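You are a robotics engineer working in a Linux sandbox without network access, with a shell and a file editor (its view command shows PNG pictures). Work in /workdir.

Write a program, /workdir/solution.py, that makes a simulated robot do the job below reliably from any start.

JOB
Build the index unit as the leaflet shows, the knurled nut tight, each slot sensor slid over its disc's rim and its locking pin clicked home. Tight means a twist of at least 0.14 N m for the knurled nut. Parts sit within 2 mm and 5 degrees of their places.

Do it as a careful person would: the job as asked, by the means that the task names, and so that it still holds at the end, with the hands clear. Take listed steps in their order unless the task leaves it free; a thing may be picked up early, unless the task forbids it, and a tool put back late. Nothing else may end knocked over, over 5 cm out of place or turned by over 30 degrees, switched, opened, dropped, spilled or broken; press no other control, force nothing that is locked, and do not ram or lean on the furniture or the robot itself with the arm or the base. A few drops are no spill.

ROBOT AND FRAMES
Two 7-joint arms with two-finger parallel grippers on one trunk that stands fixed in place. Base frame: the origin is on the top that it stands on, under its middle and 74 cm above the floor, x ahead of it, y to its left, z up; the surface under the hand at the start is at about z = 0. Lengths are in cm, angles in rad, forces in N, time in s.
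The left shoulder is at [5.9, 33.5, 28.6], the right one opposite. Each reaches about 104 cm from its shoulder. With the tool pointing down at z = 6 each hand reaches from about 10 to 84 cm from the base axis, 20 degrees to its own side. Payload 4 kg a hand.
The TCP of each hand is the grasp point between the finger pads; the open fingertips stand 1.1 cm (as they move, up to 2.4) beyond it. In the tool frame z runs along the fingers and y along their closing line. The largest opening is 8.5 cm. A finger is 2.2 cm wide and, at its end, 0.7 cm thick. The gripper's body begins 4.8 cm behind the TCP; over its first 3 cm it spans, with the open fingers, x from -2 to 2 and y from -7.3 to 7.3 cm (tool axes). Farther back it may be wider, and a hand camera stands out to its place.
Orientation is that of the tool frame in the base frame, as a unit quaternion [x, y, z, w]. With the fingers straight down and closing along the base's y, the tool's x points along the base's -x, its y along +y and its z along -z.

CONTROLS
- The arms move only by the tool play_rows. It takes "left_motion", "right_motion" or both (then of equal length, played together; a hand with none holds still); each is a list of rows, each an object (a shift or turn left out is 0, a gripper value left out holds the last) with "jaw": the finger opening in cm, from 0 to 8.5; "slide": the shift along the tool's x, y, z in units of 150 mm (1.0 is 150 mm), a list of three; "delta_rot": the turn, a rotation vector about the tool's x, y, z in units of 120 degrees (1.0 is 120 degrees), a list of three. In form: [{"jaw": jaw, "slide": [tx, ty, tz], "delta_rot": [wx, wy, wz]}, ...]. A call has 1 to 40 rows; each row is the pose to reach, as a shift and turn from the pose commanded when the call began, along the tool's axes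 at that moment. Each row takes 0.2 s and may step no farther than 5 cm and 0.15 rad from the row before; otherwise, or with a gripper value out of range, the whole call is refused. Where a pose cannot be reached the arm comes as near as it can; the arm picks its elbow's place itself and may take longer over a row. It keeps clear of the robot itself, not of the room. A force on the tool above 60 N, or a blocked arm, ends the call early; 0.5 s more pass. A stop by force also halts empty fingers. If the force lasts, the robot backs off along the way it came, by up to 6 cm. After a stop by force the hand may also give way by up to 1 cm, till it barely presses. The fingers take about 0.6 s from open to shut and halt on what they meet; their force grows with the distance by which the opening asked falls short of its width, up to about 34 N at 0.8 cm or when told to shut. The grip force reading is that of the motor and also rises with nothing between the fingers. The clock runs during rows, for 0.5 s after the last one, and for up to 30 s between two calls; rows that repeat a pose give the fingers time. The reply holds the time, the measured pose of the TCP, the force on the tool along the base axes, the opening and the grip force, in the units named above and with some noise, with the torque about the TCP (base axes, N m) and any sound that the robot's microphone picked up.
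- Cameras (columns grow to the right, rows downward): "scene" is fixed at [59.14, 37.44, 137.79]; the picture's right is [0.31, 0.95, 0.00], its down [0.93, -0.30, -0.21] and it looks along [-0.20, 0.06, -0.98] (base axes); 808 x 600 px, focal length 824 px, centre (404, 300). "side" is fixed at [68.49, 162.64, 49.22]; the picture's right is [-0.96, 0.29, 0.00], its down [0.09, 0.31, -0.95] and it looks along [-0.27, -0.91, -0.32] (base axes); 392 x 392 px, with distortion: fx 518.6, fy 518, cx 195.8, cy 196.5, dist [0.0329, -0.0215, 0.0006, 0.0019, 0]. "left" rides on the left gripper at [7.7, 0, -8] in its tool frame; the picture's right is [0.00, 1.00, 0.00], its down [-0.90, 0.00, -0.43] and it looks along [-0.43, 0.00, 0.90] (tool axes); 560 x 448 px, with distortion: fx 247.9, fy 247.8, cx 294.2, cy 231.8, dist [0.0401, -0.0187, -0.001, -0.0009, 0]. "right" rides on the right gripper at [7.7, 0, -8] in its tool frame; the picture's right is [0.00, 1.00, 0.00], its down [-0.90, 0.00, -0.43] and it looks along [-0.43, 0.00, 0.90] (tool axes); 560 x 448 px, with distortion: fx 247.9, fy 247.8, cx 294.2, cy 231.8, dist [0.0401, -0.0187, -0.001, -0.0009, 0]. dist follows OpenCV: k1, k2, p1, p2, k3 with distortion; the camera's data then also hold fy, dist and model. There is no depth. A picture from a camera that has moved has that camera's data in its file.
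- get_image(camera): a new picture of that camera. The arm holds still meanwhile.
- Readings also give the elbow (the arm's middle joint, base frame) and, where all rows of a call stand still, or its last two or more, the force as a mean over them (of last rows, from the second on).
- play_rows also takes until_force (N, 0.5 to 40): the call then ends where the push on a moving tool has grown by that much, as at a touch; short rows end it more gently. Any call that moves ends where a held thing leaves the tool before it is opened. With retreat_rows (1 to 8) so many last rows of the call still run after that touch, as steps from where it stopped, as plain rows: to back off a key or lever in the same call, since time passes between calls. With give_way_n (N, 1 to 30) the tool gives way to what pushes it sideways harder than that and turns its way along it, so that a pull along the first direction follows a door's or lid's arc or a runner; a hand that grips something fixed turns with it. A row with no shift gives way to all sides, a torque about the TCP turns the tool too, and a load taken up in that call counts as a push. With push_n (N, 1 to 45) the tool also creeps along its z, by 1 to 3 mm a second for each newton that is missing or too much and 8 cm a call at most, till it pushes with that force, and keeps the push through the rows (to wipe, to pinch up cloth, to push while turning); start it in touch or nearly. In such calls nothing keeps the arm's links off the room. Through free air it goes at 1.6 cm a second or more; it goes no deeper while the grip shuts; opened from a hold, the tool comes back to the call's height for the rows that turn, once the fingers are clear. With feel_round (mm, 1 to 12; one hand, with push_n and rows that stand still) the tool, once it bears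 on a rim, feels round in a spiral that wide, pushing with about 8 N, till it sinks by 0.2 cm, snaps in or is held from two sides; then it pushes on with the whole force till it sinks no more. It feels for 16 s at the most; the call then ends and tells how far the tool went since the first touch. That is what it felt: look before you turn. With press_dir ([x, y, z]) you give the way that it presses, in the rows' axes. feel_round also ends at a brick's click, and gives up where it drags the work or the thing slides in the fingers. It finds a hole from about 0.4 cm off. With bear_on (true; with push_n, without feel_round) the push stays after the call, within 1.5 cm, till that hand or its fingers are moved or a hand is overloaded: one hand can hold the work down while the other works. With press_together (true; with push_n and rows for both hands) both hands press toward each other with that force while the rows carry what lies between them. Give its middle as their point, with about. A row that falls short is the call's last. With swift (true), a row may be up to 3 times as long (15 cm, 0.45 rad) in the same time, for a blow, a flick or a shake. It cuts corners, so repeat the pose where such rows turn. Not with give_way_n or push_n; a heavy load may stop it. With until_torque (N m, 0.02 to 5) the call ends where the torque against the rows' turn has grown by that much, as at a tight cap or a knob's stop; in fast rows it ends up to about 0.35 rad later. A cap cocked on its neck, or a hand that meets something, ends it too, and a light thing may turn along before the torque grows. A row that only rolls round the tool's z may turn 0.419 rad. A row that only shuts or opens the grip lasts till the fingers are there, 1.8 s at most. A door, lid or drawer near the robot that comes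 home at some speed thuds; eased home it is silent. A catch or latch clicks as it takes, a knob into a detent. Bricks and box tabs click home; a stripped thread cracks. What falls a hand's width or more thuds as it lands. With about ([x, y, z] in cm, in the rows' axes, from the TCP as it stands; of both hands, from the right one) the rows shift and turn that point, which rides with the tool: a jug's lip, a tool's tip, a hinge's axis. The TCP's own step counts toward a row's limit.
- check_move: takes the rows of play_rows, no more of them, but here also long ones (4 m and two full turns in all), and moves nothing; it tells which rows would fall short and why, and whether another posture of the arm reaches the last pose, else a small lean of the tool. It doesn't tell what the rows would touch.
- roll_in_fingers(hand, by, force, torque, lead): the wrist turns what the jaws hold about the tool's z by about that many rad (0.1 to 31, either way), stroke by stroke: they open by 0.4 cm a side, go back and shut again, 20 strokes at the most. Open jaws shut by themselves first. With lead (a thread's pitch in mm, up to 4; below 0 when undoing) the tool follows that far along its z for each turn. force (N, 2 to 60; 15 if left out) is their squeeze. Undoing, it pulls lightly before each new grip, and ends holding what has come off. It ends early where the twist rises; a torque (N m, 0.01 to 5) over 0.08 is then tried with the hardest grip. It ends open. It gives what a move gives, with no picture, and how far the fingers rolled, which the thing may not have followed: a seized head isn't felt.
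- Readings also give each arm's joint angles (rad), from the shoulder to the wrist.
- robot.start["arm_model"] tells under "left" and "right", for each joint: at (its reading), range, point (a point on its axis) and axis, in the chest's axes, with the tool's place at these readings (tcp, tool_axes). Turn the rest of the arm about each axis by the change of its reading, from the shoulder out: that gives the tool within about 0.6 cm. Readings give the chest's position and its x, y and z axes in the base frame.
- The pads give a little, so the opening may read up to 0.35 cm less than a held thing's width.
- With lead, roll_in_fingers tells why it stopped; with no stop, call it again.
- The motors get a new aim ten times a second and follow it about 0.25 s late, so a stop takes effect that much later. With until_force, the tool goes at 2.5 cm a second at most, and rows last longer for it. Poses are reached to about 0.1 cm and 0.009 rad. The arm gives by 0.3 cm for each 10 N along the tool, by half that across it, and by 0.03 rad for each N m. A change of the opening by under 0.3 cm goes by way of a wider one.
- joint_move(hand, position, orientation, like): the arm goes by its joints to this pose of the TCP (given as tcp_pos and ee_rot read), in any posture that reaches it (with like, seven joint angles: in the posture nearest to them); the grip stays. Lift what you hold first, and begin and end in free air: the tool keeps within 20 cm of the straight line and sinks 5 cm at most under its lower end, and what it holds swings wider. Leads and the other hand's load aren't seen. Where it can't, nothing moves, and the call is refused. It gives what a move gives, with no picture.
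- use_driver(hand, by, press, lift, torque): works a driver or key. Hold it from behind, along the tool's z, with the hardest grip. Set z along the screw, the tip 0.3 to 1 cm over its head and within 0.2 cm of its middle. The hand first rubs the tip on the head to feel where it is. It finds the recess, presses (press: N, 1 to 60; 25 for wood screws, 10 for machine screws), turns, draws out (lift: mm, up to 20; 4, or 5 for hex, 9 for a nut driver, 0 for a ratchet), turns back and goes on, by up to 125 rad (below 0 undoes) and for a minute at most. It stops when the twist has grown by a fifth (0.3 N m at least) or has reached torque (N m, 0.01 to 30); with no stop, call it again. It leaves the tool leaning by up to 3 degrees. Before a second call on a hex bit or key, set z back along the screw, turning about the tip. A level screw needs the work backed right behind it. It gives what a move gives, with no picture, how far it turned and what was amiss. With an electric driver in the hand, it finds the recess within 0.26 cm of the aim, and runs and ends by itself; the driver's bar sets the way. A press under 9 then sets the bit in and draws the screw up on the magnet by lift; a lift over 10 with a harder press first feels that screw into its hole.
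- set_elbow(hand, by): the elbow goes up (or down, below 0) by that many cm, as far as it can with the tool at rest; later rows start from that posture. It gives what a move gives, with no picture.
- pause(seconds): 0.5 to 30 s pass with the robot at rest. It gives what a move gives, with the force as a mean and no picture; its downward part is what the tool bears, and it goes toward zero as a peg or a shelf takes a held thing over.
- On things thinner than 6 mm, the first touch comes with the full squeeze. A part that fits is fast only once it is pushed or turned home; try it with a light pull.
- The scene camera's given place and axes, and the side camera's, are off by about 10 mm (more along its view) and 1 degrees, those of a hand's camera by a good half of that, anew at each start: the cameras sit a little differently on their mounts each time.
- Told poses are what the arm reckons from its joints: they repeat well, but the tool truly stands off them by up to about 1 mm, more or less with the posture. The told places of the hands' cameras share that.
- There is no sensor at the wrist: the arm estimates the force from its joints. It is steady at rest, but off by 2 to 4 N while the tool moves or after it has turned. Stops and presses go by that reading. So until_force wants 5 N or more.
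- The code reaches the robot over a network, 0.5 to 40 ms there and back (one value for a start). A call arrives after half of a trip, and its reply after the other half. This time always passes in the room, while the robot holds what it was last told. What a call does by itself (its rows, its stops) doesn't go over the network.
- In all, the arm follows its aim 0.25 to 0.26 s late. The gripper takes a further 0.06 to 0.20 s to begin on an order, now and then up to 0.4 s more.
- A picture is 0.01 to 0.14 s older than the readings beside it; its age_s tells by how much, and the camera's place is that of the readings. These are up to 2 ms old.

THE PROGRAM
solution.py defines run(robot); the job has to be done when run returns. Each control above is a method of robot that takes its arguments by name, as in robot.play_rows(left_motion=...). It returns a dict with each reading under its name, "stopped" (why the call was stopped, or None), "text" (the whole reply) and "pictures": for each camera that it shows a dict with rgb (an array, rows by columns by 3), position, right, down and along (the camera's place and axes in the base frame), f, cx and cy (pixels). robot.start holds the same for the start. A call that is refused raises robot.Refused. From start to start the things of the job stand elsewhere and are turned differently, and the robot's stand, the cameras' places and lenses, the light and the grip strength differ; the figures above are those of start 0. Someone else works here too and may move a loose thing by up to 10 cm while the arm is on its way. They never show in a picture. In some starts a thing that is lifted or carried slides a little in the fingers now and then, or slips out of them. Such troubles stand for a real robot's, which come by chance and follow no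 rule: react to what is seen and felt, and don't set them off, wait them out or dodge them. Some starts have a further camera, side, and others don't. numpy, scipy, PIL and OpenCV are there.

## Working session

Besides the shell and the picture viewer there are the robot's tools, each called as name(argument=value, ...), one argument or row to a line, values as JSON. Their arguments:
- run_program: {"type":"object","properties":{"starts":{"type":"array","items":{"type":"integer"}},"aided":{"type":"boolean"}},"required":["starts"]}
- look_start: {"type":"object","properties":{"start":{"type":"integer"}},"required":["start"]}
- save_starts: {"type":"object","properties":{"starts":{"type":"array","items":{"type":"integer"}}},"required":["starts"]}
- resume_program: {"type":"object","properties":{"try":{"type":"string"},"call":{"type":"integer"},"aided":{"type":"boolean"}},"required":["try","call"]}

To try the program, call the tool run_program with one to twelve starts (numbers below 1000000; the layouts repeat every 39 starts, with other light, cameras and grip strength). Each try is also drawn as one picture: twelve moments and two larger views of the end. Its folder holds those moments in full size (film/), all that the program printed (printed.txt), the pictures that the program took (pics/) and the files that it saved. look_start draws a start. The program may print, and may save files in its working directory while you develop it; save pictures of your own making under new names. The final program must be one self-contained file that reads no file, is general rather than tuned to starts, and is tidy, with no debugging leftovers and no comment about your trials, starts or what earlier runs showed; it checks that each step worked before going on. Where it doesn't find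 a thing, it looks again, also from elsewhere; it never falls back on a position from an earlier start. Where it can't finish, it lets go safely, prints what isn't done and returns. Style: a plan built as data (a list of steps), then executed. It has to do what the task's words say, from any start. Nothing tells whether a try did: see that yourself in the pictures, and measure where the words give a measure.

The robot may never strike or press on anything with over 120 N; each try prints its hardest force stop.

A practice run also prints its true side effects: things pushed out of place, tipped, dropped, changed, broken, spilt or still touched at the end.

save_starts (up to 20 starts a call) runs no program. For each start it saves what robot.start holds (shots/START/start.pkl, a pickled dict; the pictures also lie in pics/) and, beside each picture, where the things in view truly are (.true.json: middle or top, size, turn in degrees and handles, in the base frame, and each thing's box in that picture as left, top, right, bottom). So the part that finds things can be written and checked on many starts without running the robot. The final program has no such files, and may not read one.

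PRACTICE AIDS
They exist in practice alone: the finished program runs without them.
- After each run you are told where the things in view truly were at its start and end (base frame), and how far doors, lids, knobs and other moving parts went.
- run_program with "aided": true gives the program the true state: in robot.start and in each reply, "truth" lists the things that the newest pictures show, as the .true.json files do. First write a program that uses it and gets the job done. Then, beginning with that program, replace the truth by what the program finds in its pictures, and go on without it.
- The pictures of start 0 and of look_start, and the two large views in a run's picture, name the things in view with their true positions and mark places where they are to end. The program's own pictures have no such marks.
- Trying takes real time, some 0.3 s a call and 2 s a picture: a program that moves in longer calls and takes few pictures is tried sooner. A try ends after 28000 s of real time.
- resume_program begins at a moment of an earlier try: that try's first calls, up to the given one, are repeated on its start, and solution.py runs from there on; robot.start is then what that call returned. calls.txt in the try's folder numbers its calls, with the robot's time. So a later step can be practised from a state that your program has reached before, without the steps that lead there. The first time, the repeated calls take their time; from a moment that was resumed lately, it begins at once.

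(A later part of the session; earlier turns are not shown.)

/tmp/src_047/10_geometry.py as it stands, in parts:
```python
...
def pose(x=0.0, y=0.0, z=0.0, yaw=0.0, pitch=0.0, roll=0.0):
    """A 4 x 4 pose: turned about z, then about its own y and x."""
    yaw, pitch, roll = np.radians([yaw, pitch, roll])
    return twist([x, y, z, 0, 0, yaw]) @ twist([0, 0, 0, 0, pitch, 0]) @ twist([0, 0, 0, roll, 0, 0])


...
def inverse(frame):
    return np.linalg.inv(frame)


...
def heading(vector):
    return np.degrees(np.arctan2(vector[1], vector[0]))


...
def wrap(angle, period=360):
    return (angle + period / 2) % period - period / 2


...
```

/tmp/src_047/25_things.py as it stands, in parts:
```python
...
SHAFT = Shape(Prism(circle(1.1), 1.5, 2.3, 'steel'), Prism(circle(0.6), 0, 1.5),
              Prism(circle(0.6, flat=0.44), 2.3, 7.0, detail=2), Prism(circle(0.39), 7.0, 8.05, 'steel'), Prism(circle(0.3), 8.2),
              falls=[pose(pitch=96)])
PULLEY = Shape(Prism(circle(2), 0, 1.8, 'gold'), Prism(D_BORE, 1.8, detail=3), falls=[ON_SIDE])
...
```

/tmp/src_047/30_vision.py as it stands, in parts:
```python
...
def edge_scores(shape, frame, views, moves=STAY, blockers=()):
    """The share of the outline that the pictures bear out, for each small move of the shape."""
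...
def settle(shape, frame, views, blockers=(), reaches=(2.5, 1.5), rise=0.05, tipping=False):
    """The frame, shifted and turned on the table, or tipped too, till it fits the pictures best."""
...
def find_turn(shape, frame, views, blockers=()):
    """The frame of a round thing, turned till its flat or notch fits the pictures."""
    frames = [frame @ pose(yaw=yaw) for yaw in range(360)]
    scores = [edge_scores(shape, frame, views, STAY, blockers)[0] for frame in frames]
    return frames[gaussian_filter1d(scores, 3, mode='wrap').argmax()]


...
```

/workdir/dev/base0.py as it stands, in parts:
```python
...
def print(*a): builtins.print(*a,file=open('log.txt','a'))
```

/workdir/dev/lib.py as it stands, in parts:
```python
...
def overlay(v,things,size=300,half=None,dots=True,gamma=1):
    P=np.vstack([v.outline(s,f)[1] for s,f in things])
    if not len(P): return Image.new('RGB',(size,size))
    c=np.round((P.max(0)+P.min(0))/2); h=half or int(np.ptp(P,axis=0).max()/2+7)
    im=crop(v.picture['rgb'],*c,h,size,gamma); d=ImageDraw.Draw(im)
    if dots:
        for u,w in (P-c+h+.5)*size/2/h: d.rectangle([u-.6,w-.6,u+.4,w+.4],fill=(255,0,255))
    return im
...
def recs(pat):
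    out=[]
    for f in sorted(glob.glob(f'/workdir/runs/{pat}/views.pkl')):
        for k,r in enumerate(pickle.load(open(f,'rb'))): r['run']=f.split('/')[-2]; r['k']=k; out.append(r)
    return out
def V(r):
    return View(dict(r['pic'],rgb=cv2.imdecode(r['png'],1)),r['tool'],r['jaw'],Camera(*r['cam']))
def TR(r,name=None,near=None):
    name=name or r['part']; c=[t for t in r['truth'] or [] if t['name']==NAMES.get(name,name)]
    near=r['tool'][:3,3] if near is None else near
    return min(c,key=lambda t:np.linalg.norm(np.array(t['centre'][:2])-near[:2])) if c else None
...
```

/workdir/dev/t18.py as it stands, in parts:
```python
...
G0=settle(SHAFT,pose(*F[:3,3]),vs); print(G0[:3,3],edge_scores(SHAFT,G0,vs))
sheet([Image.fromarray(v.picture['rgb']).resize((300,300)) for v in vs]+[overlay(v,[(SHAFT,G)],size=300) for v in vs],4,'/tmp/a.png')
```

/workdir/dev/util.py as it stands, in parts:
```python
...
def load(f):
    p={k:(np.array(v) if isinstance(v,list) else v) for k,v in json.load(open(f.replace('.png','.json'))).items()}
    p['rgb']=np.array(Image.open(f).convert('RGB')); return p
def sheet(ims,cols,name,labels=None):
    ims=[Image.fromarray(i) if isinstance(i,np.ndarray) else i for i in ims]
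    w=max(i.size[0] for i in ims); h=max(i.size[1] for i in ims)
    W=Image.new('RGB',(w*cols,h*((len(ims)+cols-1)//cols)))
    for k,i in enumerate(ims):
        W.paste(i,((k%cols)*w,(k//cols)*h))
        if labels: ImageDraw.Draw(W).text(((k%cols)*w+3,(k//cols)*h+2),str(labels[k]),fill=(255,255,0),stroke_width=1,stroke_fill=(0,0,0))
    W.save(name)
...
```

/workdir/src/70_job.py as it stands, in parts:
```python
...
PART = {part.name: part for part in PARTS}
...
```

```bash
cd /workdir && cat dev/wrap.py dev/build.sh dev/sum.sh dev/brief.sh dev/calls.sh dev/ed.py dev/lib.py
```

```text
# ======================= development wrapper (not part of the final program)
import pickle, time, traceback, builtins
np.set_printoptions(suppress=True,precision=2,linewidth=220)
DEV=dict(truth=None,views=[],n=0,b=None,step='')
def log(*a): builtins.print(*a,file=open('log.txt','a'))
NAMES={'bearing':'ball bearing','shaft':'index shaft','pulley':'timing pulley','spacer':'spacer ring','nut':'knurled nut','short sensor':'short slot sensor','tall sensor':'tall slot sensor','first pin':'locking pin','second pin':'locking pin'}
def tr(name,near=None):
    c=[t for t in DEV['truth'] or [] if t['name']==NAMES.get(name,name)]
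    if not c: return None
    return min(c,key=lambda t:0 if near is None else np.linalg.norm(np.array(t['centre'][:2])-near[:2]))
def ts(name,near=None):
    t=tr(name,near); return '' if t is None else f"TRUE {t['centre']} y{t['yaw']} t{t['tilt']} z{t['foot_top_z'][0]}"
def fs(F): return f"{F[:3,3]} y{heading(F[:,0]):.1f} l{lean(F):.1f}"
def tf(F): return f"{F[:3,3]} y{heading(F[:,1])-90:.0f} t{np.degrees(np.arcsin(-F[2,0])):.0f}"
_call=Arm.call
def call(self,control,goal,**k):
    DEV['n']+=1
    try: return _call(self,control,goal,**k)
    except OutOfReach as e: DEV['n']-='refused' in str(e); log('  OUT',e); raise
    finally:
        r=self.reply; DEV['truth']=r.get('truth') or DEV['truth']
        rows=k.get(self.side+'_motion'); o={a:b for a,b in k.items() if a.startswith('until')}
        if rows and 'jaw' in rows[0]: o['jaw']=round(rows[0]['jaw'],2)
        if any('out of reach' in x for x in r) and 'by' not in k: log('  SHORT',[(x,r[x]) for x in r if 'out of reach' in x],self.joints())
        b=DEV['b']; nm=DEV.get('part')
        log('   .',DEV['n'],r['time_s'],'rows' if rows else 'swing',o or '',tf(goal),'err',(self.tool()-goal)[:3,3],'F',self.reading('contact_force'),self.reading('torque')[2],'w',self.jaw(),(r['stopped'] or '')[:40],r.get('heard') or '',ts(nm,goal[:3,3]) if nm else '',rel() if nm=='nut' else '')
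Arm.call=call
_le=Arm.lift_elbow
def le(self): DEV['n']+=1; _le(self)
Arm.lift_elbow=le
_view=Arm.view
class Spy:
    def __init__(s,r): s.r=r
    def __getattr__(s,k): return getattr(s.r,k)
    def get_image(s,**k):
        g=s.r.get_image(**k); DEV['truth']=g.get('truth') or DEV['truth']; return g
def view(self,camera):
    DEV['n']+=1; v=_view(self,camera); b=DEV['b']
    who=[f.name for f in traceback.extract_stack() if f.name in dir(Builder) or f.name in('survey','get_bearings')] or ['lost']
    DEV['views'].append(dict(n=DEV['n'],who=who,part=DEV.get('part'),pic={k:x for k,x in v.picture.items() if k!='rgb'},png=cv2.imencode('.png',v.picture['rgb'])[1],tool=v.tool,jaw=v.jaw,cam=tuple(camera),truth=DEV['truth'],hold=b.hold,flat=b.flat,things={k:f for k,(s,f) in b.bench.things.items()}))
    log('   . view',len(DEV['views'])-1,'call',DEV['n'],who[-1]); return v
Arm.view=view
def trace(cls,name,show):
    f=getattr(cls,name) if cls else globals()[name]
    def g(*a,**k):
        t=time.time(); r=f(*a,**k)
        try: log(' ',name,show(r,*a),f'({time.time()-t:.0f}s)')
        except Exception as e: log(' ',name,'??',e)
        return r
    setattr(cls,name,g) if cls else globals().__setitem__(name,g)
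trace(None,'calibrate',lambda r,*a:f"{len(a[0])} {untwist(inverse(TOLD_MOUNT)@r[0].mount)*[1,1,1,57,57,57]} {r[0].gains} {fs(r[1])}")
trace(None,'sightings',lambda r,*a:str([k for k,v in globals().items() if v is a[0]][0])+' '+' | '.join(f'{s:.2f} {fs(F)}' for s,F in r[:2]))
trace(Handler,'search',lambda r,b,p:p.name+' '+fs(b.bench.frame(p.name))+' '+ts(p.name,b.bench.frame(p.name)[:3,3]))
trace(Handler,'plan_move',lambda r,b,p:f"{tf(r[0].tool)} -> {tf(r[1]@inverse(b.bench.frame(p.name))@r[0].tool)} {'' if r[2] else 'RELAY'}")
trace(None,'held_pose',lambda r,s,h,v,b:f"{(r-h)[:3,3]} {np.degrees(untwist(r@inverse(h))[4]):.1f} was {fs(v.tool@h)} "+ts(DEV['part'],v.tool[:3,3]))
trace(Handler,'lower',lambda r,b,*a:f"gap {r:.2f}")
trace(Handler,'move',lambda r,b,p:f"{r} "+ts(p.name,b.bench.frame(p.name)[:3,3]))
trace(Handler,'examine',lambda r,b,p,g:f"{p.name} {r[0]:.2f} {fs(r[1])}")
trace(Builder,'notch_angle',lambda r,b:f"{r:.1f} "+ts('home disc'))
trace(Builder,'nut_gap',lambda r,b:f"{r:.2f} "+ts('nut')+' '+rel())
def rel():
    a,b=tr('nut'),tr('shaft') or tr('home disc'); return f"rel {(a['yaw']-b['yaw'])%360} {b['name'][:5]} {b['yaw']}" if a and b else ''
_find_turn=find_turn
def find_turn(shape,frame,*a):
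    F=_find_turn(shape,frame,*a); t=tr([p.name for p in PARTS if p.shape is shape][0])
    e=t and wrap(heading(F[:,0])-t['yaw']); log('  find_turn','err',e and round(e,1))
    return F@pose(yaw=-e) if t and CHEAT_FLAT else F
_carry_out=carry_out
def carry_out(builder,step,arguments):
    DEV['b']=builder; DEV['part']=arguments[0] if step.__name__=='fit' else 'nut' if 'nut' in step.__name__ or 'notch' in step.__name__ else None
    def s(b,*a):
        log('STEP',step.__name__,*a,'call',DEV['n'],f"real {time.time()-DEV['t0']:.0f}")
        try:
            step(b,*a)
        except Trouble as e: log('  TROUBLE',e); raise
    r=_carry_out(builder,s,arguments)
    if STOP_AFTER in (step.__name__,*arguments): raise KeyboardInterrupt
    return r
_run=run
_init=Builder.__init__
def init(self,robot):
    _init(self,robot)
    if RESUME:
        name,n,first=RESUME; r=[r for r in pickle.load(open(f'/workdir/runs/{name}/views.pkl','rb')) if r['n']<=n][-1]
        self.bench.camera=Camera(*r['cam']); self.flat=r['flat']; DEV['n']=n
        sh={'plate':PLATE,'leaflet':EASEL,'board':BOARD,**{p.name:p.shape for p in PARTS}}
        self.bench.things.update({k:(sh[k],F) for k,F in r['things'].items() if k in sh})
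        del PLAN[:[first in p[0] for p in PLAN].index(True)]
Builder.__init__=init
def run(robot):
    DEV['t0']=time.time()
    try: _run(Spy(robot))
    except KeyboardInterrupt: pass
    except Exception: log(traceback.format_exc()); print('EXC')
    finally: log('END',DEV['n'],f"real {time.time()-DEV['t0']:.0f}"); pickle.dump(DEV['views'],open('views.pkl','wb'))
def drop(b,part,place):
    """Practice only: lets the part fall somewhere on its way."""
    rng=DEV.setdefault('rng',np.random.default_rng(int(1e4*b.bench.camera.gains[0])))
    b.bench.load=at_height(apply(b.hold,part.shape.points),0.1); goal=raised(b.arm.aim,rng.uniform(*DROP_HEIGHT))
    goal[:2,3]+=rng.uniform(0,1)**2*(b.plate()@part.seat-goal)[:2,3]
    for g in [goal@pose(pitch=rng.uniform(-DROP_TILT,DROP_TILT)) for _ in range(4)]+[goal]:
        for h in 0,4,8:
            if np.isfinite(b.bench.strain(raised(g,h),part.width+1,[0])) and b.bench.route(raised(g,h)): break
        else: continue
        b.bench.travel(raised(g,h)); break
    else: b.arm.lift(8)
    b.arm.grip(b.arm.jaw()+.6); b.arm.grip(0); log('  DROPPED',part.name,'from',tf(b.arm.aim),ts(part.name,b.arm.aim[:3,3])); raise Trouble('dropped')
_carry=Handler.carry
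def carry(self,part,place):
    if part.name in DROP: DROP.remove(part.name); drop(self,part,place)
    _carry(self,part,place)
Handler.carry=carry
def short_build():
    PLAN[:]=[p for p in PLAN if p[1].__name__ not in('run_nut_down','tighten_nut','aim_notch','inspect')]
    global _carry_out; c=_carry_out
    def _carry_out(b,s,a):
        try: c(b,s,a)
        except Stuck:
            if not a or b.hold is not None or a[0] in('bearing','shaft'): raise
            b.loose.discard(a[0]); log('  LOST',a[0],ts(a[0]))
    g=Handler.guesses
    def guesses(self,part):
        for k,x in enumerate(g(self,part)):
            yield x
            if k>=5: return
    Handler.guesses=guesses
DROP=[]; DROP_TILT=0; DROP_HEIGHT=(3,11)
RESUME=None; CHEAT_FLAT=False; STOP_AFTER=None
#!/bin/bash
# build.sh final | build.sh "python settings"
cd /workdir
if [ "$1" = final ]; then cat src/*.py > solution.py; else (cat src/*.py dev/wrap.py; echo "$1") > solution.py; fi
python3 -c "import solution" && wc -l solution.py; rm -rf __pycache__
#!/bin/bash
cd /workdir; date
for d in runs/$1_*; do echo "== ${d#runs/} $(tail -1 $d/log.txt) nut $(grep '  nut_gap' $d/log.txt | sed -E 's/ *nut_gap (\S+).*rel ([0-9]+).*/\1:\2/' | tr '\n' ' ')> $(grep -o 'rel [0-9.]* index' $d/log.txt | tail -1 | cut -d' ' -f2)"
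awk '/^STEP/{s=$2" "$3} /TROUBLE|RELAY|OUT |  SHORT |Traceback|Error/{sub(/the arm was stopped on its way.*left the tool.*/,"SLIP"); sub(/plan_move.*RELAY.*/,"R"); sub(/TROUBLE /,""); gsub(/  +/," "); printf "%s:%s; ", s, substr($0,1,70); n=1} END{if(n)print ""}' $d/log.txt; done
#!/bin/bash
# brief.sh run from-pattern lines [width]
grep -v '^   \.' /workdir/runs/$1/log.txt | sed -n "/$2/,\$p" | grep -v -E '^  (sightings|find_turn|held_pose)' | sed -E 's/  */ /g; s/, / /g; s/\[ /[/g; s/ call [0-9]* real.*//; s/TRUE/T/; s/^ examine [a-z ]*0\.([0-9]+)/ ex\1/; s/gap (-?[0-9])\.([0-9]+)/gap \1,\2/; s/(\.[0-9])[0-9]([] ])/\1\2/g; s/ \([0-9]s\)//; s/([yl]-?[0-9]+)\.[0-9]/\1/g; s/^ search [a-z ]*/ =/; s/^ plan_move/ plan/; s/the arm was stopped on its way.*/SLIP/' | cut -c1-${4:-150} | head -${3:-40}
#!/bin/bash
# calls.sh run from to
awk -v a=$2 -v b=$3 '$1=="." && $2+0>=a && $2+0<=b' /workdir/runs/$1/log.txt | sed 's/^   \. //; s/  */ /g; s/rows //; s/TRUE //; s/until_//; s/, / /g; s/\[ /[/g'
def sub(p,*pairs):
    p='/workdir/'+p; s=open(p).read()
    for a,b in pairs:
        assert s.count(a)==1,(s.count(a),a)
        s=s.replace(a,b)
    open(p,'w').write(s)
def between(p,a,b,new):
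    p='/workdir/'+p; s=open(p).read(); i=s.index(a); j=s.index(b,i+1) if b else len(s)
    open(p,'w').write(s[:i]+new+s[j:])
import glob,pickle,sys,time
sys.path.insert(0,'/workdir/dev')
import __main__
for _f in sorted(glob.glob('/workdir/src/*.py')): exec(compile(open(_f).read(),_f,'exec'))
__main__.Camera=Camera
from util import sheet,crop
from lay import layout
from PIL import Image,ImageDraw
np.set_printoptions(suppress=True,precision=3,linewidth=200)
def told(p):
    C=shift(p['position']); C[:3,:3]=Rotation.from_matrix(np.c_[p['right'],p['down'],p['along']]).as_matrix(); return C
def mkview(p,mount=TOLD_MOUNT,doubt=3,off=0):
    T=told(p)@inverse(TOLD_MOUNT); T[:3,3]-=off
    return View(p,T,p.get('w',8.5),mount._replace(margin=doubt) if isinstance(mount,tuple) else Camera(mount,margin=doubt))
def overlay(v,things,size=300,half=None,dots=True,gamma=1):
    P=np.vstack([v.outline(s,f)[1] for s,f in things])
    if not len(P): return Image.new('RGB',(size,size))
    c=np.round((P.max(0)+P.min(0))/2); h=half or int(np.ptp(P,axis=0).max()/2+7)
    im=crop(v.picture['rgb'],*c,h,size,gamma); d=ImageDraw.Draw(im)
    if dots:
        for u,w in (P-c+h+.5)*size/2/h: d.rectangle([u-.6,w-.6,u+.4,w+.4],fill=(255,0,255))
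    return im
SH={'ball bearing':BEARING,'index shaft':SHAFT,'timing pulley':PULLEY,'slotted disc':SLOTTED_DISC,'spacer ring':SPACER,'home disc':HOME_DISC,'short slot sensor':SHORT_SENSOR,'tall slot sensor':TALL_SENSOR,'knurled nut':NUT,'locking pin':PIN,'shaft board':BOARD,'plate':PLATE}
def true_frame(t):
    F=pose(*t['centre'][:2],t['foot_top_z'][0],t['yaw'])
    return F@shift([-.95 if 'sensor' in t['name'] else -4 if 'board' in t['name'] else 0])
STARTS=[0,7,12,17,23,26,29,30,31,34,35,37]
def survey(i,mount=TOLD_MOUNT,doubt=20):
    s=pickle.load(open(f'/workdir/runs/025_start{i}/views.pkl','rb'))
    off=np.mean([(told(p)@inverse(TOLD_MOUNT))[:3,3]-p['cmd'][:3,3] for p in s],0)
    return [mkview(p,mount,doubt,off) for p in s]
NAMES={'bearing':'ball bearing','shaft':'index shaft','pulley':'timing pulley','spacer':'spacer ring','nut':'knurled nut','short sensor':'short slot sensor','tall sensor':'tall slot sensor','first pin':'locking pin','second pin':'locking pin'}
def recs(pat):
    out=[]
    for f in sorted(glob.glob(f'/workdir/runs/{pat}/views.pkl')):
        for k,r in enumerate(pickle.load(open(f,'rb'))): r['run']=f.split('/')[-2]; r['k']=k; out.append(r)
    return out
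def V(r):
    return View(dict(r['pic'],rgb=cv2.imdecode(r['png'],1)),r['tool'],r['jaw'],Camera(*r['cam']))
def TR(r,name=None,near=None):
    name=name or r['part']; c=[t for t in r['truth'] or [] if t['name']==NAMES.get(name,name)]
    near=r['tool'][:3,3] if near is None else near
    return min(c,key=lambda t:np.linalg.norm(np.array(t['centre'][:2])-near[:2])) if c else None
SHP={'plate':PLATE,'leaflet':EASEL,'board':BOARD,'left base':ARM_BASE,'right base':ARM_BASE,'trunk':TRUNK,**{p.name:p.shape for p in PARTS}}
def B(r):
    b=Bench.__new__(Bench); b.things={k:(SHP[k],F) for k,F in r['things'].items()}; return b
```

```bash
cd /workdir && dev/sum.sh 050 | cut -c1-900; echo; grep -v '^   \.' runs/050_start72/log.txt | sed -n '/STEP find_flat/,/STEP fit spacer/p' | grep -v sightings | cut -c1-200
```

```text
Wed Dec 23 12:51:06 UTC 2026
== 050_start17 END 849 real 2766 nut 0.70:109 0.04:28 0.02:27 > 8.0
fit pulley: OUT a move was refused: it found no way there; nothing moved; fit pulley: OUT a move was refused: it found no way there; nothing moved; fit short: R; fit short: OUT the arm fell short of a pose; fit short: SHORT [('left hand out of reach, approached as far as the arm can', '; fit short: OUT the arm fell short of a pose; fit short: SHORT [('left hand out of reach, approached as far as the arm can', '; fit short: OUT the arm fell short of a pose; fit short: SHORT [('left hand out of reach, approached as far as the arm can', '; fit short: there is no free way; fit short: there is no free way; fit short: R; fit short: R; fit short: R; fit short: R; fit short: R; fit short: no grip takes the short sensor to its place; fit short: R; fit short: R; fit short: R; fit short: R; fit short: R; fit short: no grip takes the short sensor to its place; fit short: R; fit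 short: R; fit short: 
== 050_start39 END 567 real 1698 nut 0.64:331 -0.01:248 -0.03:248 > 227.0
== 050_start40 END 590 real 1931 nut 0.67:23 0.01:302 0.02:303 > 282.0
fit short: R; 
== 050_start51 END 298 real 951 nut > 108.0
fit spacer: SLIP; fit nut: SLIP; 
== 050_start54 END 758 real 2828 nut 0.65:353 0.04:271 -0.01:271 -0.01:271 > 251.0
fit bearing: the bearing is no longer there; fit shaft: SLIP; fit tall: R; fit tall: R; 
== 050_start60 END 585 real 1728 nut 0.68:306 0.01:228 0.05:228 > 205.0
fit nut: R; fit short: R; 
== 050_start65 END 702 real 2001 nut 0.73:45 0.08:324 0.07:324 > 303.0
== 050_start72 END 615 real 1897 nut 0.65:87 -0.01:5 -0.01:4 > 346.0
fit pulley: SLIP; fit nut: R; 

STEP find_flat call 87 real 523
  find_turn err -3.3
STEP fit pulley call 98 real 558
  examine pulley 0.82 [15.56 25.1   0.03] y-0.6 l0.0 (22s)
  find_turn err -0.6
  search pulley [15.56 25.1   0.03] y76.4 l0.0 TRUE [15.6, 25.1, 0.9] y77.0 t0 z0.0 (23s)
  plan_move [15.57 24.5   2.8 ] y-269 t32 -> [36.61 33.4   6.88] y-169 t32  (1s)
  find_turn err -0.6
  TROUBLE the arm was stopped on its way: stopped (left hand): the held thing left the tool; the commanded pose is now the measured one
STEP fit pulley call 118 real 614
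  examine pulley 0.21 [34.36 33.97  4.03] y53.0 l87.0 (31s)
  examine pulley 0.79 [27.16 36.97  0.01] y1.1 l0.0 (27s)
  find_turn err -179.9
  search pulley [27.16 36.97  0.01] y72.1 l0.0 TRUE [27.2, 36.9, 0.9] y-108.0 t180 z0.0 (83s)
  plan_move [27.37 37.08  2.73] y-153 t12 -> [35.86 33.46  6.81] y-49 t12  (1s)
  find_turn err 179.1
  held_pose [ 0.    0.   -0.04] 0.8 was [36.03 33.31 11.46] y175.7 l0.2 TRUE [36.1, 33.2, 12.4] y-4.0 t180 z11.4 (0s)
  lower gap 0.07 (19s)
  move True TRUE [36.0, 33.2, 5.0] y-4.0 t180 z4.1 (139s)
STEP fit slotted disc call 170 real 753
  examine slotted disc 0.39 [49.36 45.85  0.01] y-0.9 l0.0 (12s)
  find_turn err 0.1
  search slotted disc [49.36 45.85  0.01] y-167.9 l0.0 TRUE [49.4, 45.8, 0.6] y-168.0 t0 z0.0 (13s)
  plan_move [49.36 45.85  2.73] y-168 t0 -> [36.02 33.28  8.61] y-184 t0  (3s)
  find_turn err 0.1
  held_pose [0.   0.   0.02] 0.1 was [36.05 33.21 11.52] y175.8 l0.2 TRUE [36.1, 33.2, 12.1] y176.0 t0 z11.5 (0s)
  lower gap 0.02 (13s)
  move True TRUE [36.1, 33.2, 6.5] y176.0 t0 z5.9 (54s)
STEP fit spacer call 191 real 806
```

```bash
cd /workdir && grep -v '^   \.' runs/050_start65/log.txt | sed -n '/STEP find_flat/,$p' | grep -v -E 'sightings|held_pose|examine|search' | cut -c1-160 | head -90
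```

```text
STEP find_flat call 80 real 369
  find_turn err 179.0
STEP fit pulley call 91 real 404
  find_turn err -1.3
  plan_move [28.22 55.32  2.52] y-117 t0 -> [36.12 33.23  6.63] y-221 t0  (2s)
  find_turn err -1.3
  lower gap 4.76 (8s)
  lower gap 4.77 (5s)
  lower gap 4.76 (5s)
  lower gap 4.76 (5s)
  lower gap 4.78 (4s)
  lower gap 4.75 (4s)
  lower gap 4.77 (4s)
  lower gap 4.76 (4s)
  lower gap 4.78 (5s)
  lower gap 4.77 (7s)
  lower gap 4.79 (6s)
  lower gap 4.78 (7s)
  lower gap 4.76 (8s)
  lower gap 4.76 (7s)
  lower gap 4.75 (9s)
  lower gap 4.75 (9s)
  lower gap 4.79 (10s)
  lower gap 4.78 (13s)
  lower gap 4.76 (12s)
  lower gap 4.76 (14s)
  lower gap 4.76 (14s)
  lower gap 4.71 (15s)
  lower gap 4.79 (12s)
  lower gap 4.74 (12s)
  lower gap 4.76 (10s)
  lower gap 4.72 (9s)
  lower gap 4.78 (7s)
  lower gap 4.76 (6s)
  lower gap 4.74 (6s)
  lower gap 4.73 (6s)
  lower gap 4.73 (6s)
  lower gap 4.73 (5s)
  lower gap 4.70 (5s)
  lower gap 4.67 (5s)
  lower gap 0.02 (13s)
  move True TRUE [36.1, 33.2, 5.0] y65.0 t0 z4.1 (409s)
STEP fit slotted disc call 259 real 814
  find_turn err 0.8
  plan_move [52.19 48.85  2.74] y-249 t0 -> [36.12 33.23  8.61] y-101 t0  (3s)
  find_turn err 0.8
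  lower gap 0.01 (14s)
  move True TRUE [36.1, 33.2, 6.5] y62.0 t0 z5.9 (67s)
STEP fit spacer call 281 real 881
  plan_move [64.74 32.71  2.64] y-135 t5 -> [36.24 33.23  9.69] y-180 t5  (3s)
  lower gap 0.13 (10s)
  move True TRUE [36.1, 33.2, 7.5] y56.0 t0 z7.0 (57s)
STEP fit home disc call 306 real 938
  find_turn err -0.4
  plan_move [34.98 46.23  2.71] y-114 t0 -> [36.12 33.23 10.71] y-206 t0  (3s)
  find_turn err 0.6
  lower gap -0.01 (10s)
  move True TRUE [36.1, 33.2, 8.6] y64.0 t0 z8.0 (49s)
STEP fit nut call 326 real 987
  plan_move [36.69 64.81  2.74] y-120 t0 -> [36.12 33.23 12.62] y-45 t0  (1s)
  lower gap 0.03 (6s)
  move True TRUE [36.0, 33.2, 10.5] y111.0 t0 z9.8 (63s)
STEP run_nut_down call 348 real 1050
  nut_gap 0.73 TRUE [36.0, 33.2, 10.5] y111.0 t0 z9.8 rel 45.0 index 66.0 (13s)
  nut_gap 0.08 TRUE [36.1, 33.3, 9.9] y39.0 t0 z9.2 rel 324.0 index 75.0 (14s)
  nut_gap 0.07 TRUE [36.1, 33.3, 9.9] y-120.0 t0 z9.2 rel 324.0 index -84.0 (15s)
STEP tighten_nut call 512 real 1545
  notch_angle 50.7 TRUE [36.1, 33.2, 8.6] y-85.0 t0 z8.0 (26s)
  notch_angle -88.5 TRUE [36.1, 33.2, 8.6] y135.0 t0 z8.0 (26s)
STEP aim_notch 2 1 call 551 real 1644
  notch_angle -88.1 TRUE [36.1, 33.2, 8.6] y135.0 t0 z8.0 (31s)
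  notch_angle -0.7 TRUE [36.1, 33.2, 8.6] y-137.0 t0 z8.0 (26s)
STEP fit short sensor call 584 real 1731
  plan_move [29.12 34.67  5.9 ] y-163 t5 -> [32.77 29.87  7.09] y45 t5  (0s)
  lower gap 0.46 (3s)
  lower gap 0.06 (3s)
  move True TRUE [32.7, 29.9, 4.0] y-135.0 t0 z1.2 (63s)
STEP fit tall sensor call 609 real 1794
  plan_move [18.98 29.37  7.43] y21 t-32 -> [39.88 36.99  8.62] y45 t-32  (1s)
  lower gap 0.60 (3s)
  lower gap 0.20 (3s)
  move True TRUE [39.4, 36.6, 5.1] y46.0 t0 z1.2 (44s)
STEP fit first pin call 635 real 1838
  plan_move [18.56  4.36  4.62] y-240 t-5 -> [31.73 28.83  5.  ] y-135 t-5  (3s)
  lower gap -0.02 (8s)
  move True TRUE [31.8, 28.9, 2.2] y121.0 t1 z0.4 (48s)
STEP fit second pin call 657 real 1886
  plan_move [24.2  19.48  4.71] y-150 t12 -> [40.63 37.74  5.09] y-135 t12  (2s)
  lower gap -0.00 (7s)
  move True TRUE [40.4, 37.5, 2.2] y-119.0 t0 z0.4 (51s)
```

```bash
cd /workdir && for d in runs/0{37,38,39,40,41,42,43,44,45,46,47,50}_*; do [ -f $d/log.txt ] && echo -n "${d#runs/}:$(grep -v '^   \.' $d/log.txt | grep -A1 'STEP find_flat' | grep find_turn | awk '{print $3}' | tr '\n' ',') "; done; echo; cat dev/util.py | head -40; ls runs/050_start65
```

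```text
037_start0:0.6, 037_start13:0.5, 037_start17: 037_start29:-1.2, 037_start30:-2.8, 037_start31: 037_start35:-0.9, 037_start37:1.2, 037_start4:0.1, 037_start7:-1.0, 038_start1: 038_start2: 038_start3: 038_start5: 038_start6: 038_start8: 039_start1: 039_start2: 039_start3: 039_start5: 039_start6: 039_start9: 040_start13:0.8, 040_start35:-1.3, 041_start17: 041_start2:-1.4, 041_start29:-0.5, 041_start30:-3.7, 041_start31: 041_start37:3.6, 041_start7:2.3, 041_start8:0.0, 042_start29: 043_start29: 044_start29: 045_start14: 045_start29: 045_start3: 045_start31: 045_start5: 045_start9:-0.6, 046_start14:-0.0, 046_start17: 046_start2:-3.3, 046_start29:0.5, 046_start31:-0.1, 046_start37:5.3, 046_start7:-0.3, 046_start8:-1.0, 047_start14:0.3, 047_start17:-2.5, 047_start2:-1.5, 047_start29:-0.6, 047_start31:1.9, 047_start37:0.6, 047_start7:-2.3, 047_start8:-0.8, 050_start17:0.5, 050_start39:0.4, 050_start40:-0.4, 050_start51:0.2, 050_start54:-1.2, 050_start60:0.5, 050_start65:179.0, 050_start72:-3.3, 
import numpy as np, cv2, pickle, json, glob
from PIL import Image, ImageDraw
def proj(p,X):
    X=np.atleast_2d(np.array(X,float))-p['position']
    z=X@p['along']; x=X@p['right']/z; y=X@p['down']/z
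    k1,k2,p1,p2,k3=p.get('dist',[0]*5); r2=x*x+y*y; g=1+k1*r2+k2*r2*r2+k3*r2**3
    xd=x*g+2*p1*x*y+p2*(r2+2*x*x); yd=y*g+p1*(r2+2*y*y)+2*p2*x*y
    return np.stack([p['f']*xd+p['cx'],p.get('fy',p['f'])*yd+p['cy']],1)
def load(f):
    p={k:(np.array(v) if isinstance(v,list) else v) for k,v in json.load(open(f.replace('.png','.json'))).items()}
    p['rgb']=np.array(Image.open(f).convert('RGB')); return p
def sheet(ims,cols,name,labels=None):
    ims=[Image.fromarray(i) if isinstance(i,np.ndarray) else i for i in ims]
    w=max(i.size[0] for i in ims); h=max(i.size[1] for i in ims)
    W=Image.new('RGB',(w*cols,h*((len(ims)+cols-1)//cols)))
    for k,i in enumerate(ims):
        W.paste(i,((k%cols)*w,(k//cols)*h))
        if labels: ImageDraw.Draw(W).text(((k%cols)*w+3,(k//cols)*h+2),str(labels[k]),fill=(255,255,0),stroke_width=1,stroke_fill=(0,0,0))
    W.save(name)
def crop(rgb,u,v,h,size,gamma=1):
    im=Image.fromarray((255*(rgb/255.)**gamma).astype(np.uint8))
    u=int(round(u));v=int(round(v))
    return im.crop((u-h,v-h,u+h,v+h)).resize((size,size),Image.BICUBIC)
calls.txt
film
film.png
log.txt
pics
printed.txt
solution.py
views.pkl
```

```bash
cd /workdir && cat > /tmp/a.py <<'E'
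exec(open('/workdir/dev/lib.py').read())
R=[r for r in recs('050_start65') if 'find_flat' in r['who']]
vs=[V(r) for r in R]; r=R[0]; seat=r['things']['plate']@PART['shaft'].seat
F=settle(SHAFT,seat,vs,rise=.3); print(F[:3,3],seat[:3,3],TR(r,'shaft'))
G=find_turn(SHAFT,F,vs)
ims=[overlay(v,[(SHAFT,G)],size=300,dots=False) for v in vs]+[overlay(v,[(SHAFT,G)],size=300) for v in vs]
R=[r for r in recs('050_start72') if r['part']=='pulley' and 'pick' in r['who']]
ims+=[overlay(V(r),[(PULLEY,r['things']['pulley'])],size=300,dots=False) for r in R]
sheet(ims,5).save('/tmp/a.png') if hasattr(sheet(ims,5),'save') else None
sc=[edge_scores(SHAFT,F@pose(yaw=y),vs)[0] for y in range(0,360,10)]; print(np.array(sc), heading(F[:,0]))
E
grep -n "def sheet" -A8 dev/util.py; python3 /tmp/a.py
```

```text
12:def sheet(ims,cols,name,labels=None):
13-    ims=[Image.fromarray(i) if isinstance(i,np.ndarray) else i for i in ims]
14-    w=max(i.size[0] for i in ims); h=max(i.size[1] for i in ims)
15-    W=Image.new('RGB',(w*cols,h*((len(ims)+cols-1)//cols)))
16-    for k,i in enumerate(ims):
17-        W.paste(i,((k%cols)*w,(k//cols)*h))
18-        if labels: ImageDraw.Draw(W).text(((k%cols)*w+3,(k//cols)*h+2),str(labels[k]),fill=(255,255,0),stroke_width=1,stroke_fill=(0,0,0))
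19-    W.save(name)
20-def crop(rgb,u,v,h,size,gamma=1):
[36.141 33.232  1.766] [36.123 33.229  1.8  ] {'name': 'index shaft', 'centre': [36.1, 33.2, 5.9], 'size': [2.2, 2.2, 8.2], 'yaw': 65.0, 'tilt': 0, 'foot_top_z': [1.8, 10.0]}Traceback (most recent call last):
  File "/tmp/a.py", line 9, in <module>
    sheet(ims,5).save('/tmp/a.png') if hasattr(sheet(ims,5),'save') else None
                                               ~~~~~^^^^^^^
TypeError: sheet() missing 1 required positional argument: 'name'
```

```bash
cd /workdir && sed -i "s|^sheet(ims,5).*|sheet(ims,5,'/tmp/a.png')|" /tmp/a.py && python3 /tmp/a.py
```

```text
[36.141 33.232  1.766] [36.123 33.229  1.8  ] {'name': 'index shaft', 'centre': [36.1, 33.2, 5.9], 'size': [2.2, 2.2, 8.2], 'yaw': 65.0, 'tilt': 0, 'foot_top_z': [1.8, 10.0]}
[0.497 0.509 0.507 0.48  0.475 0.478 0.471 0.484 0.49  0.473 0.479 0.494 0.47  0.452 0.435 0.445 0.463 0.465 0.475 0.492 0.493 0.465 0.456 0.44  0.45  0.468 0.461 0.476 0.485 0.472 0.47  0.455 0.467
 0.486 0.479 0.481] -130.0211774167816
```

View /tmp/a.png

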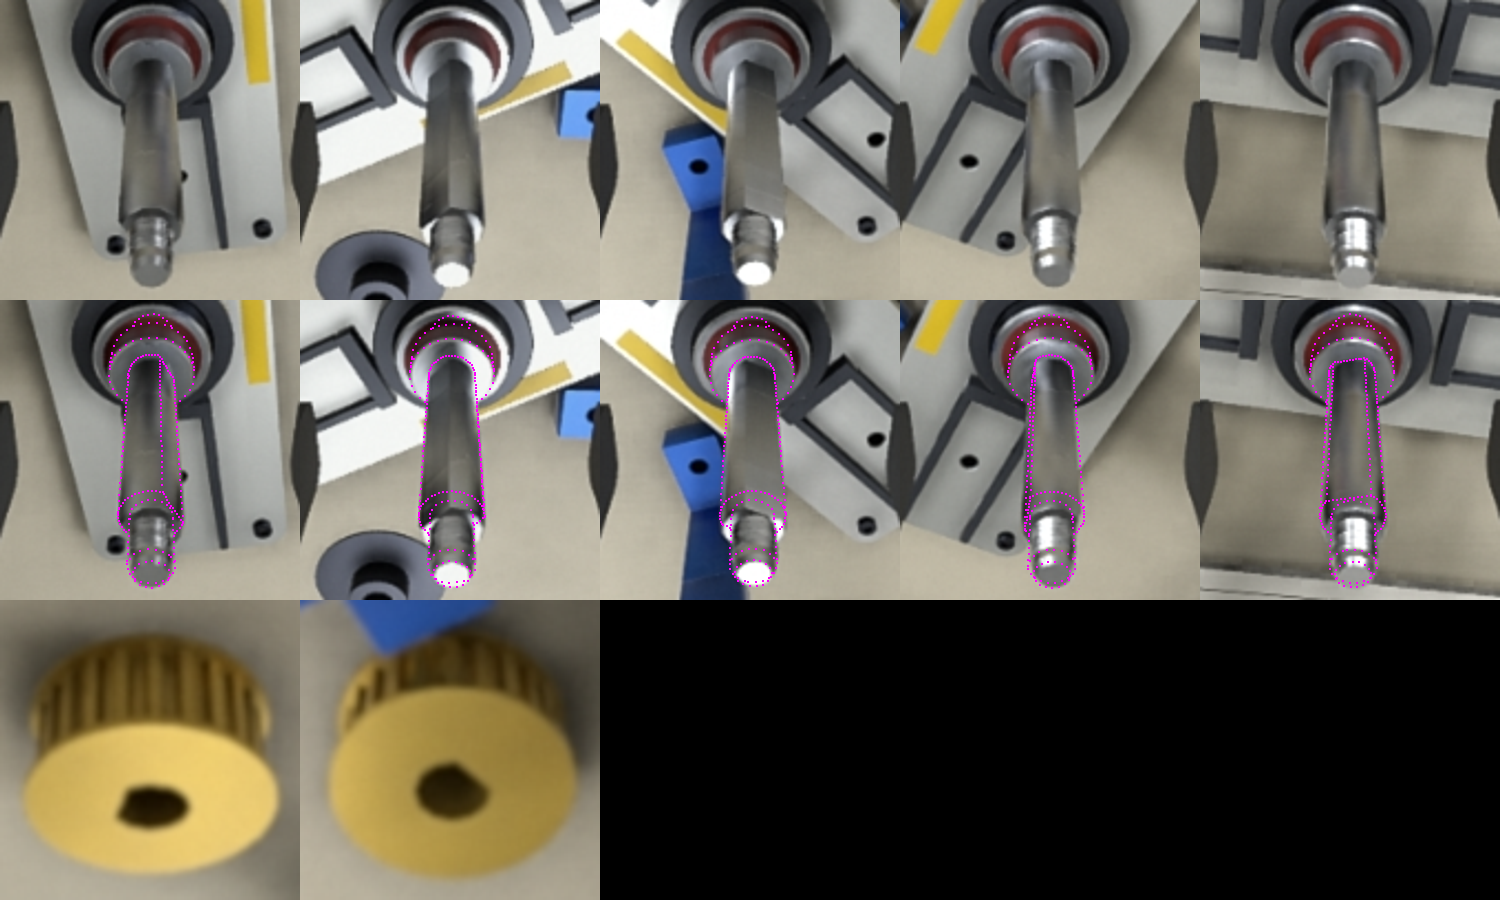

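```bash
cd /workdir && cat > dev/t29.py <<'E'
exec(open('/workdir/dev/lib.py').read())
import os
if not os.path.exists('/tmp/flat.pkl'):
    S=[]
    for d in sorted(glob.glob('/workdir/runs/0[345]*/views.pkl')):
        try: R=[r for r in recs(d.split('/')[-2]) if 'find_flat' in r['who']][-5:]
        except Exception as e: continue
        if len(R)==5 and TR(R[0],'shaft'): S.append(R)
    pickle.dump(S,open('/tmp/flat.pkl','wb'))
S=pickle.load(open('/tmp/flat.pkl','rb'))
print(len(S))
ims=[]
for R in S[::6][:6]:
    vs=[V(r) for r in R]; r=R[0]; seat=r['things']['plate']@PART['shaft'].seat
    F=settle(SHAFT,seat,vs,rise=.3); F=pose(*F[:3,3],TR(r,'shaft')['yaw'])
    k=np.argsort([abs(abs(wrap(heading((inverse(F)@v.camera)[:3,3])+90))-35) for v in vs])[0]
    ims+=[overlay(vs[k],[(SHAFT,F)],size=380,dots=False),overlay(vs[k],[(SHAFT,F)],size=380)]
sheet(ims,4,'/tmp/a.png')
E
python3 dev/t29.py
```

```text
46
```

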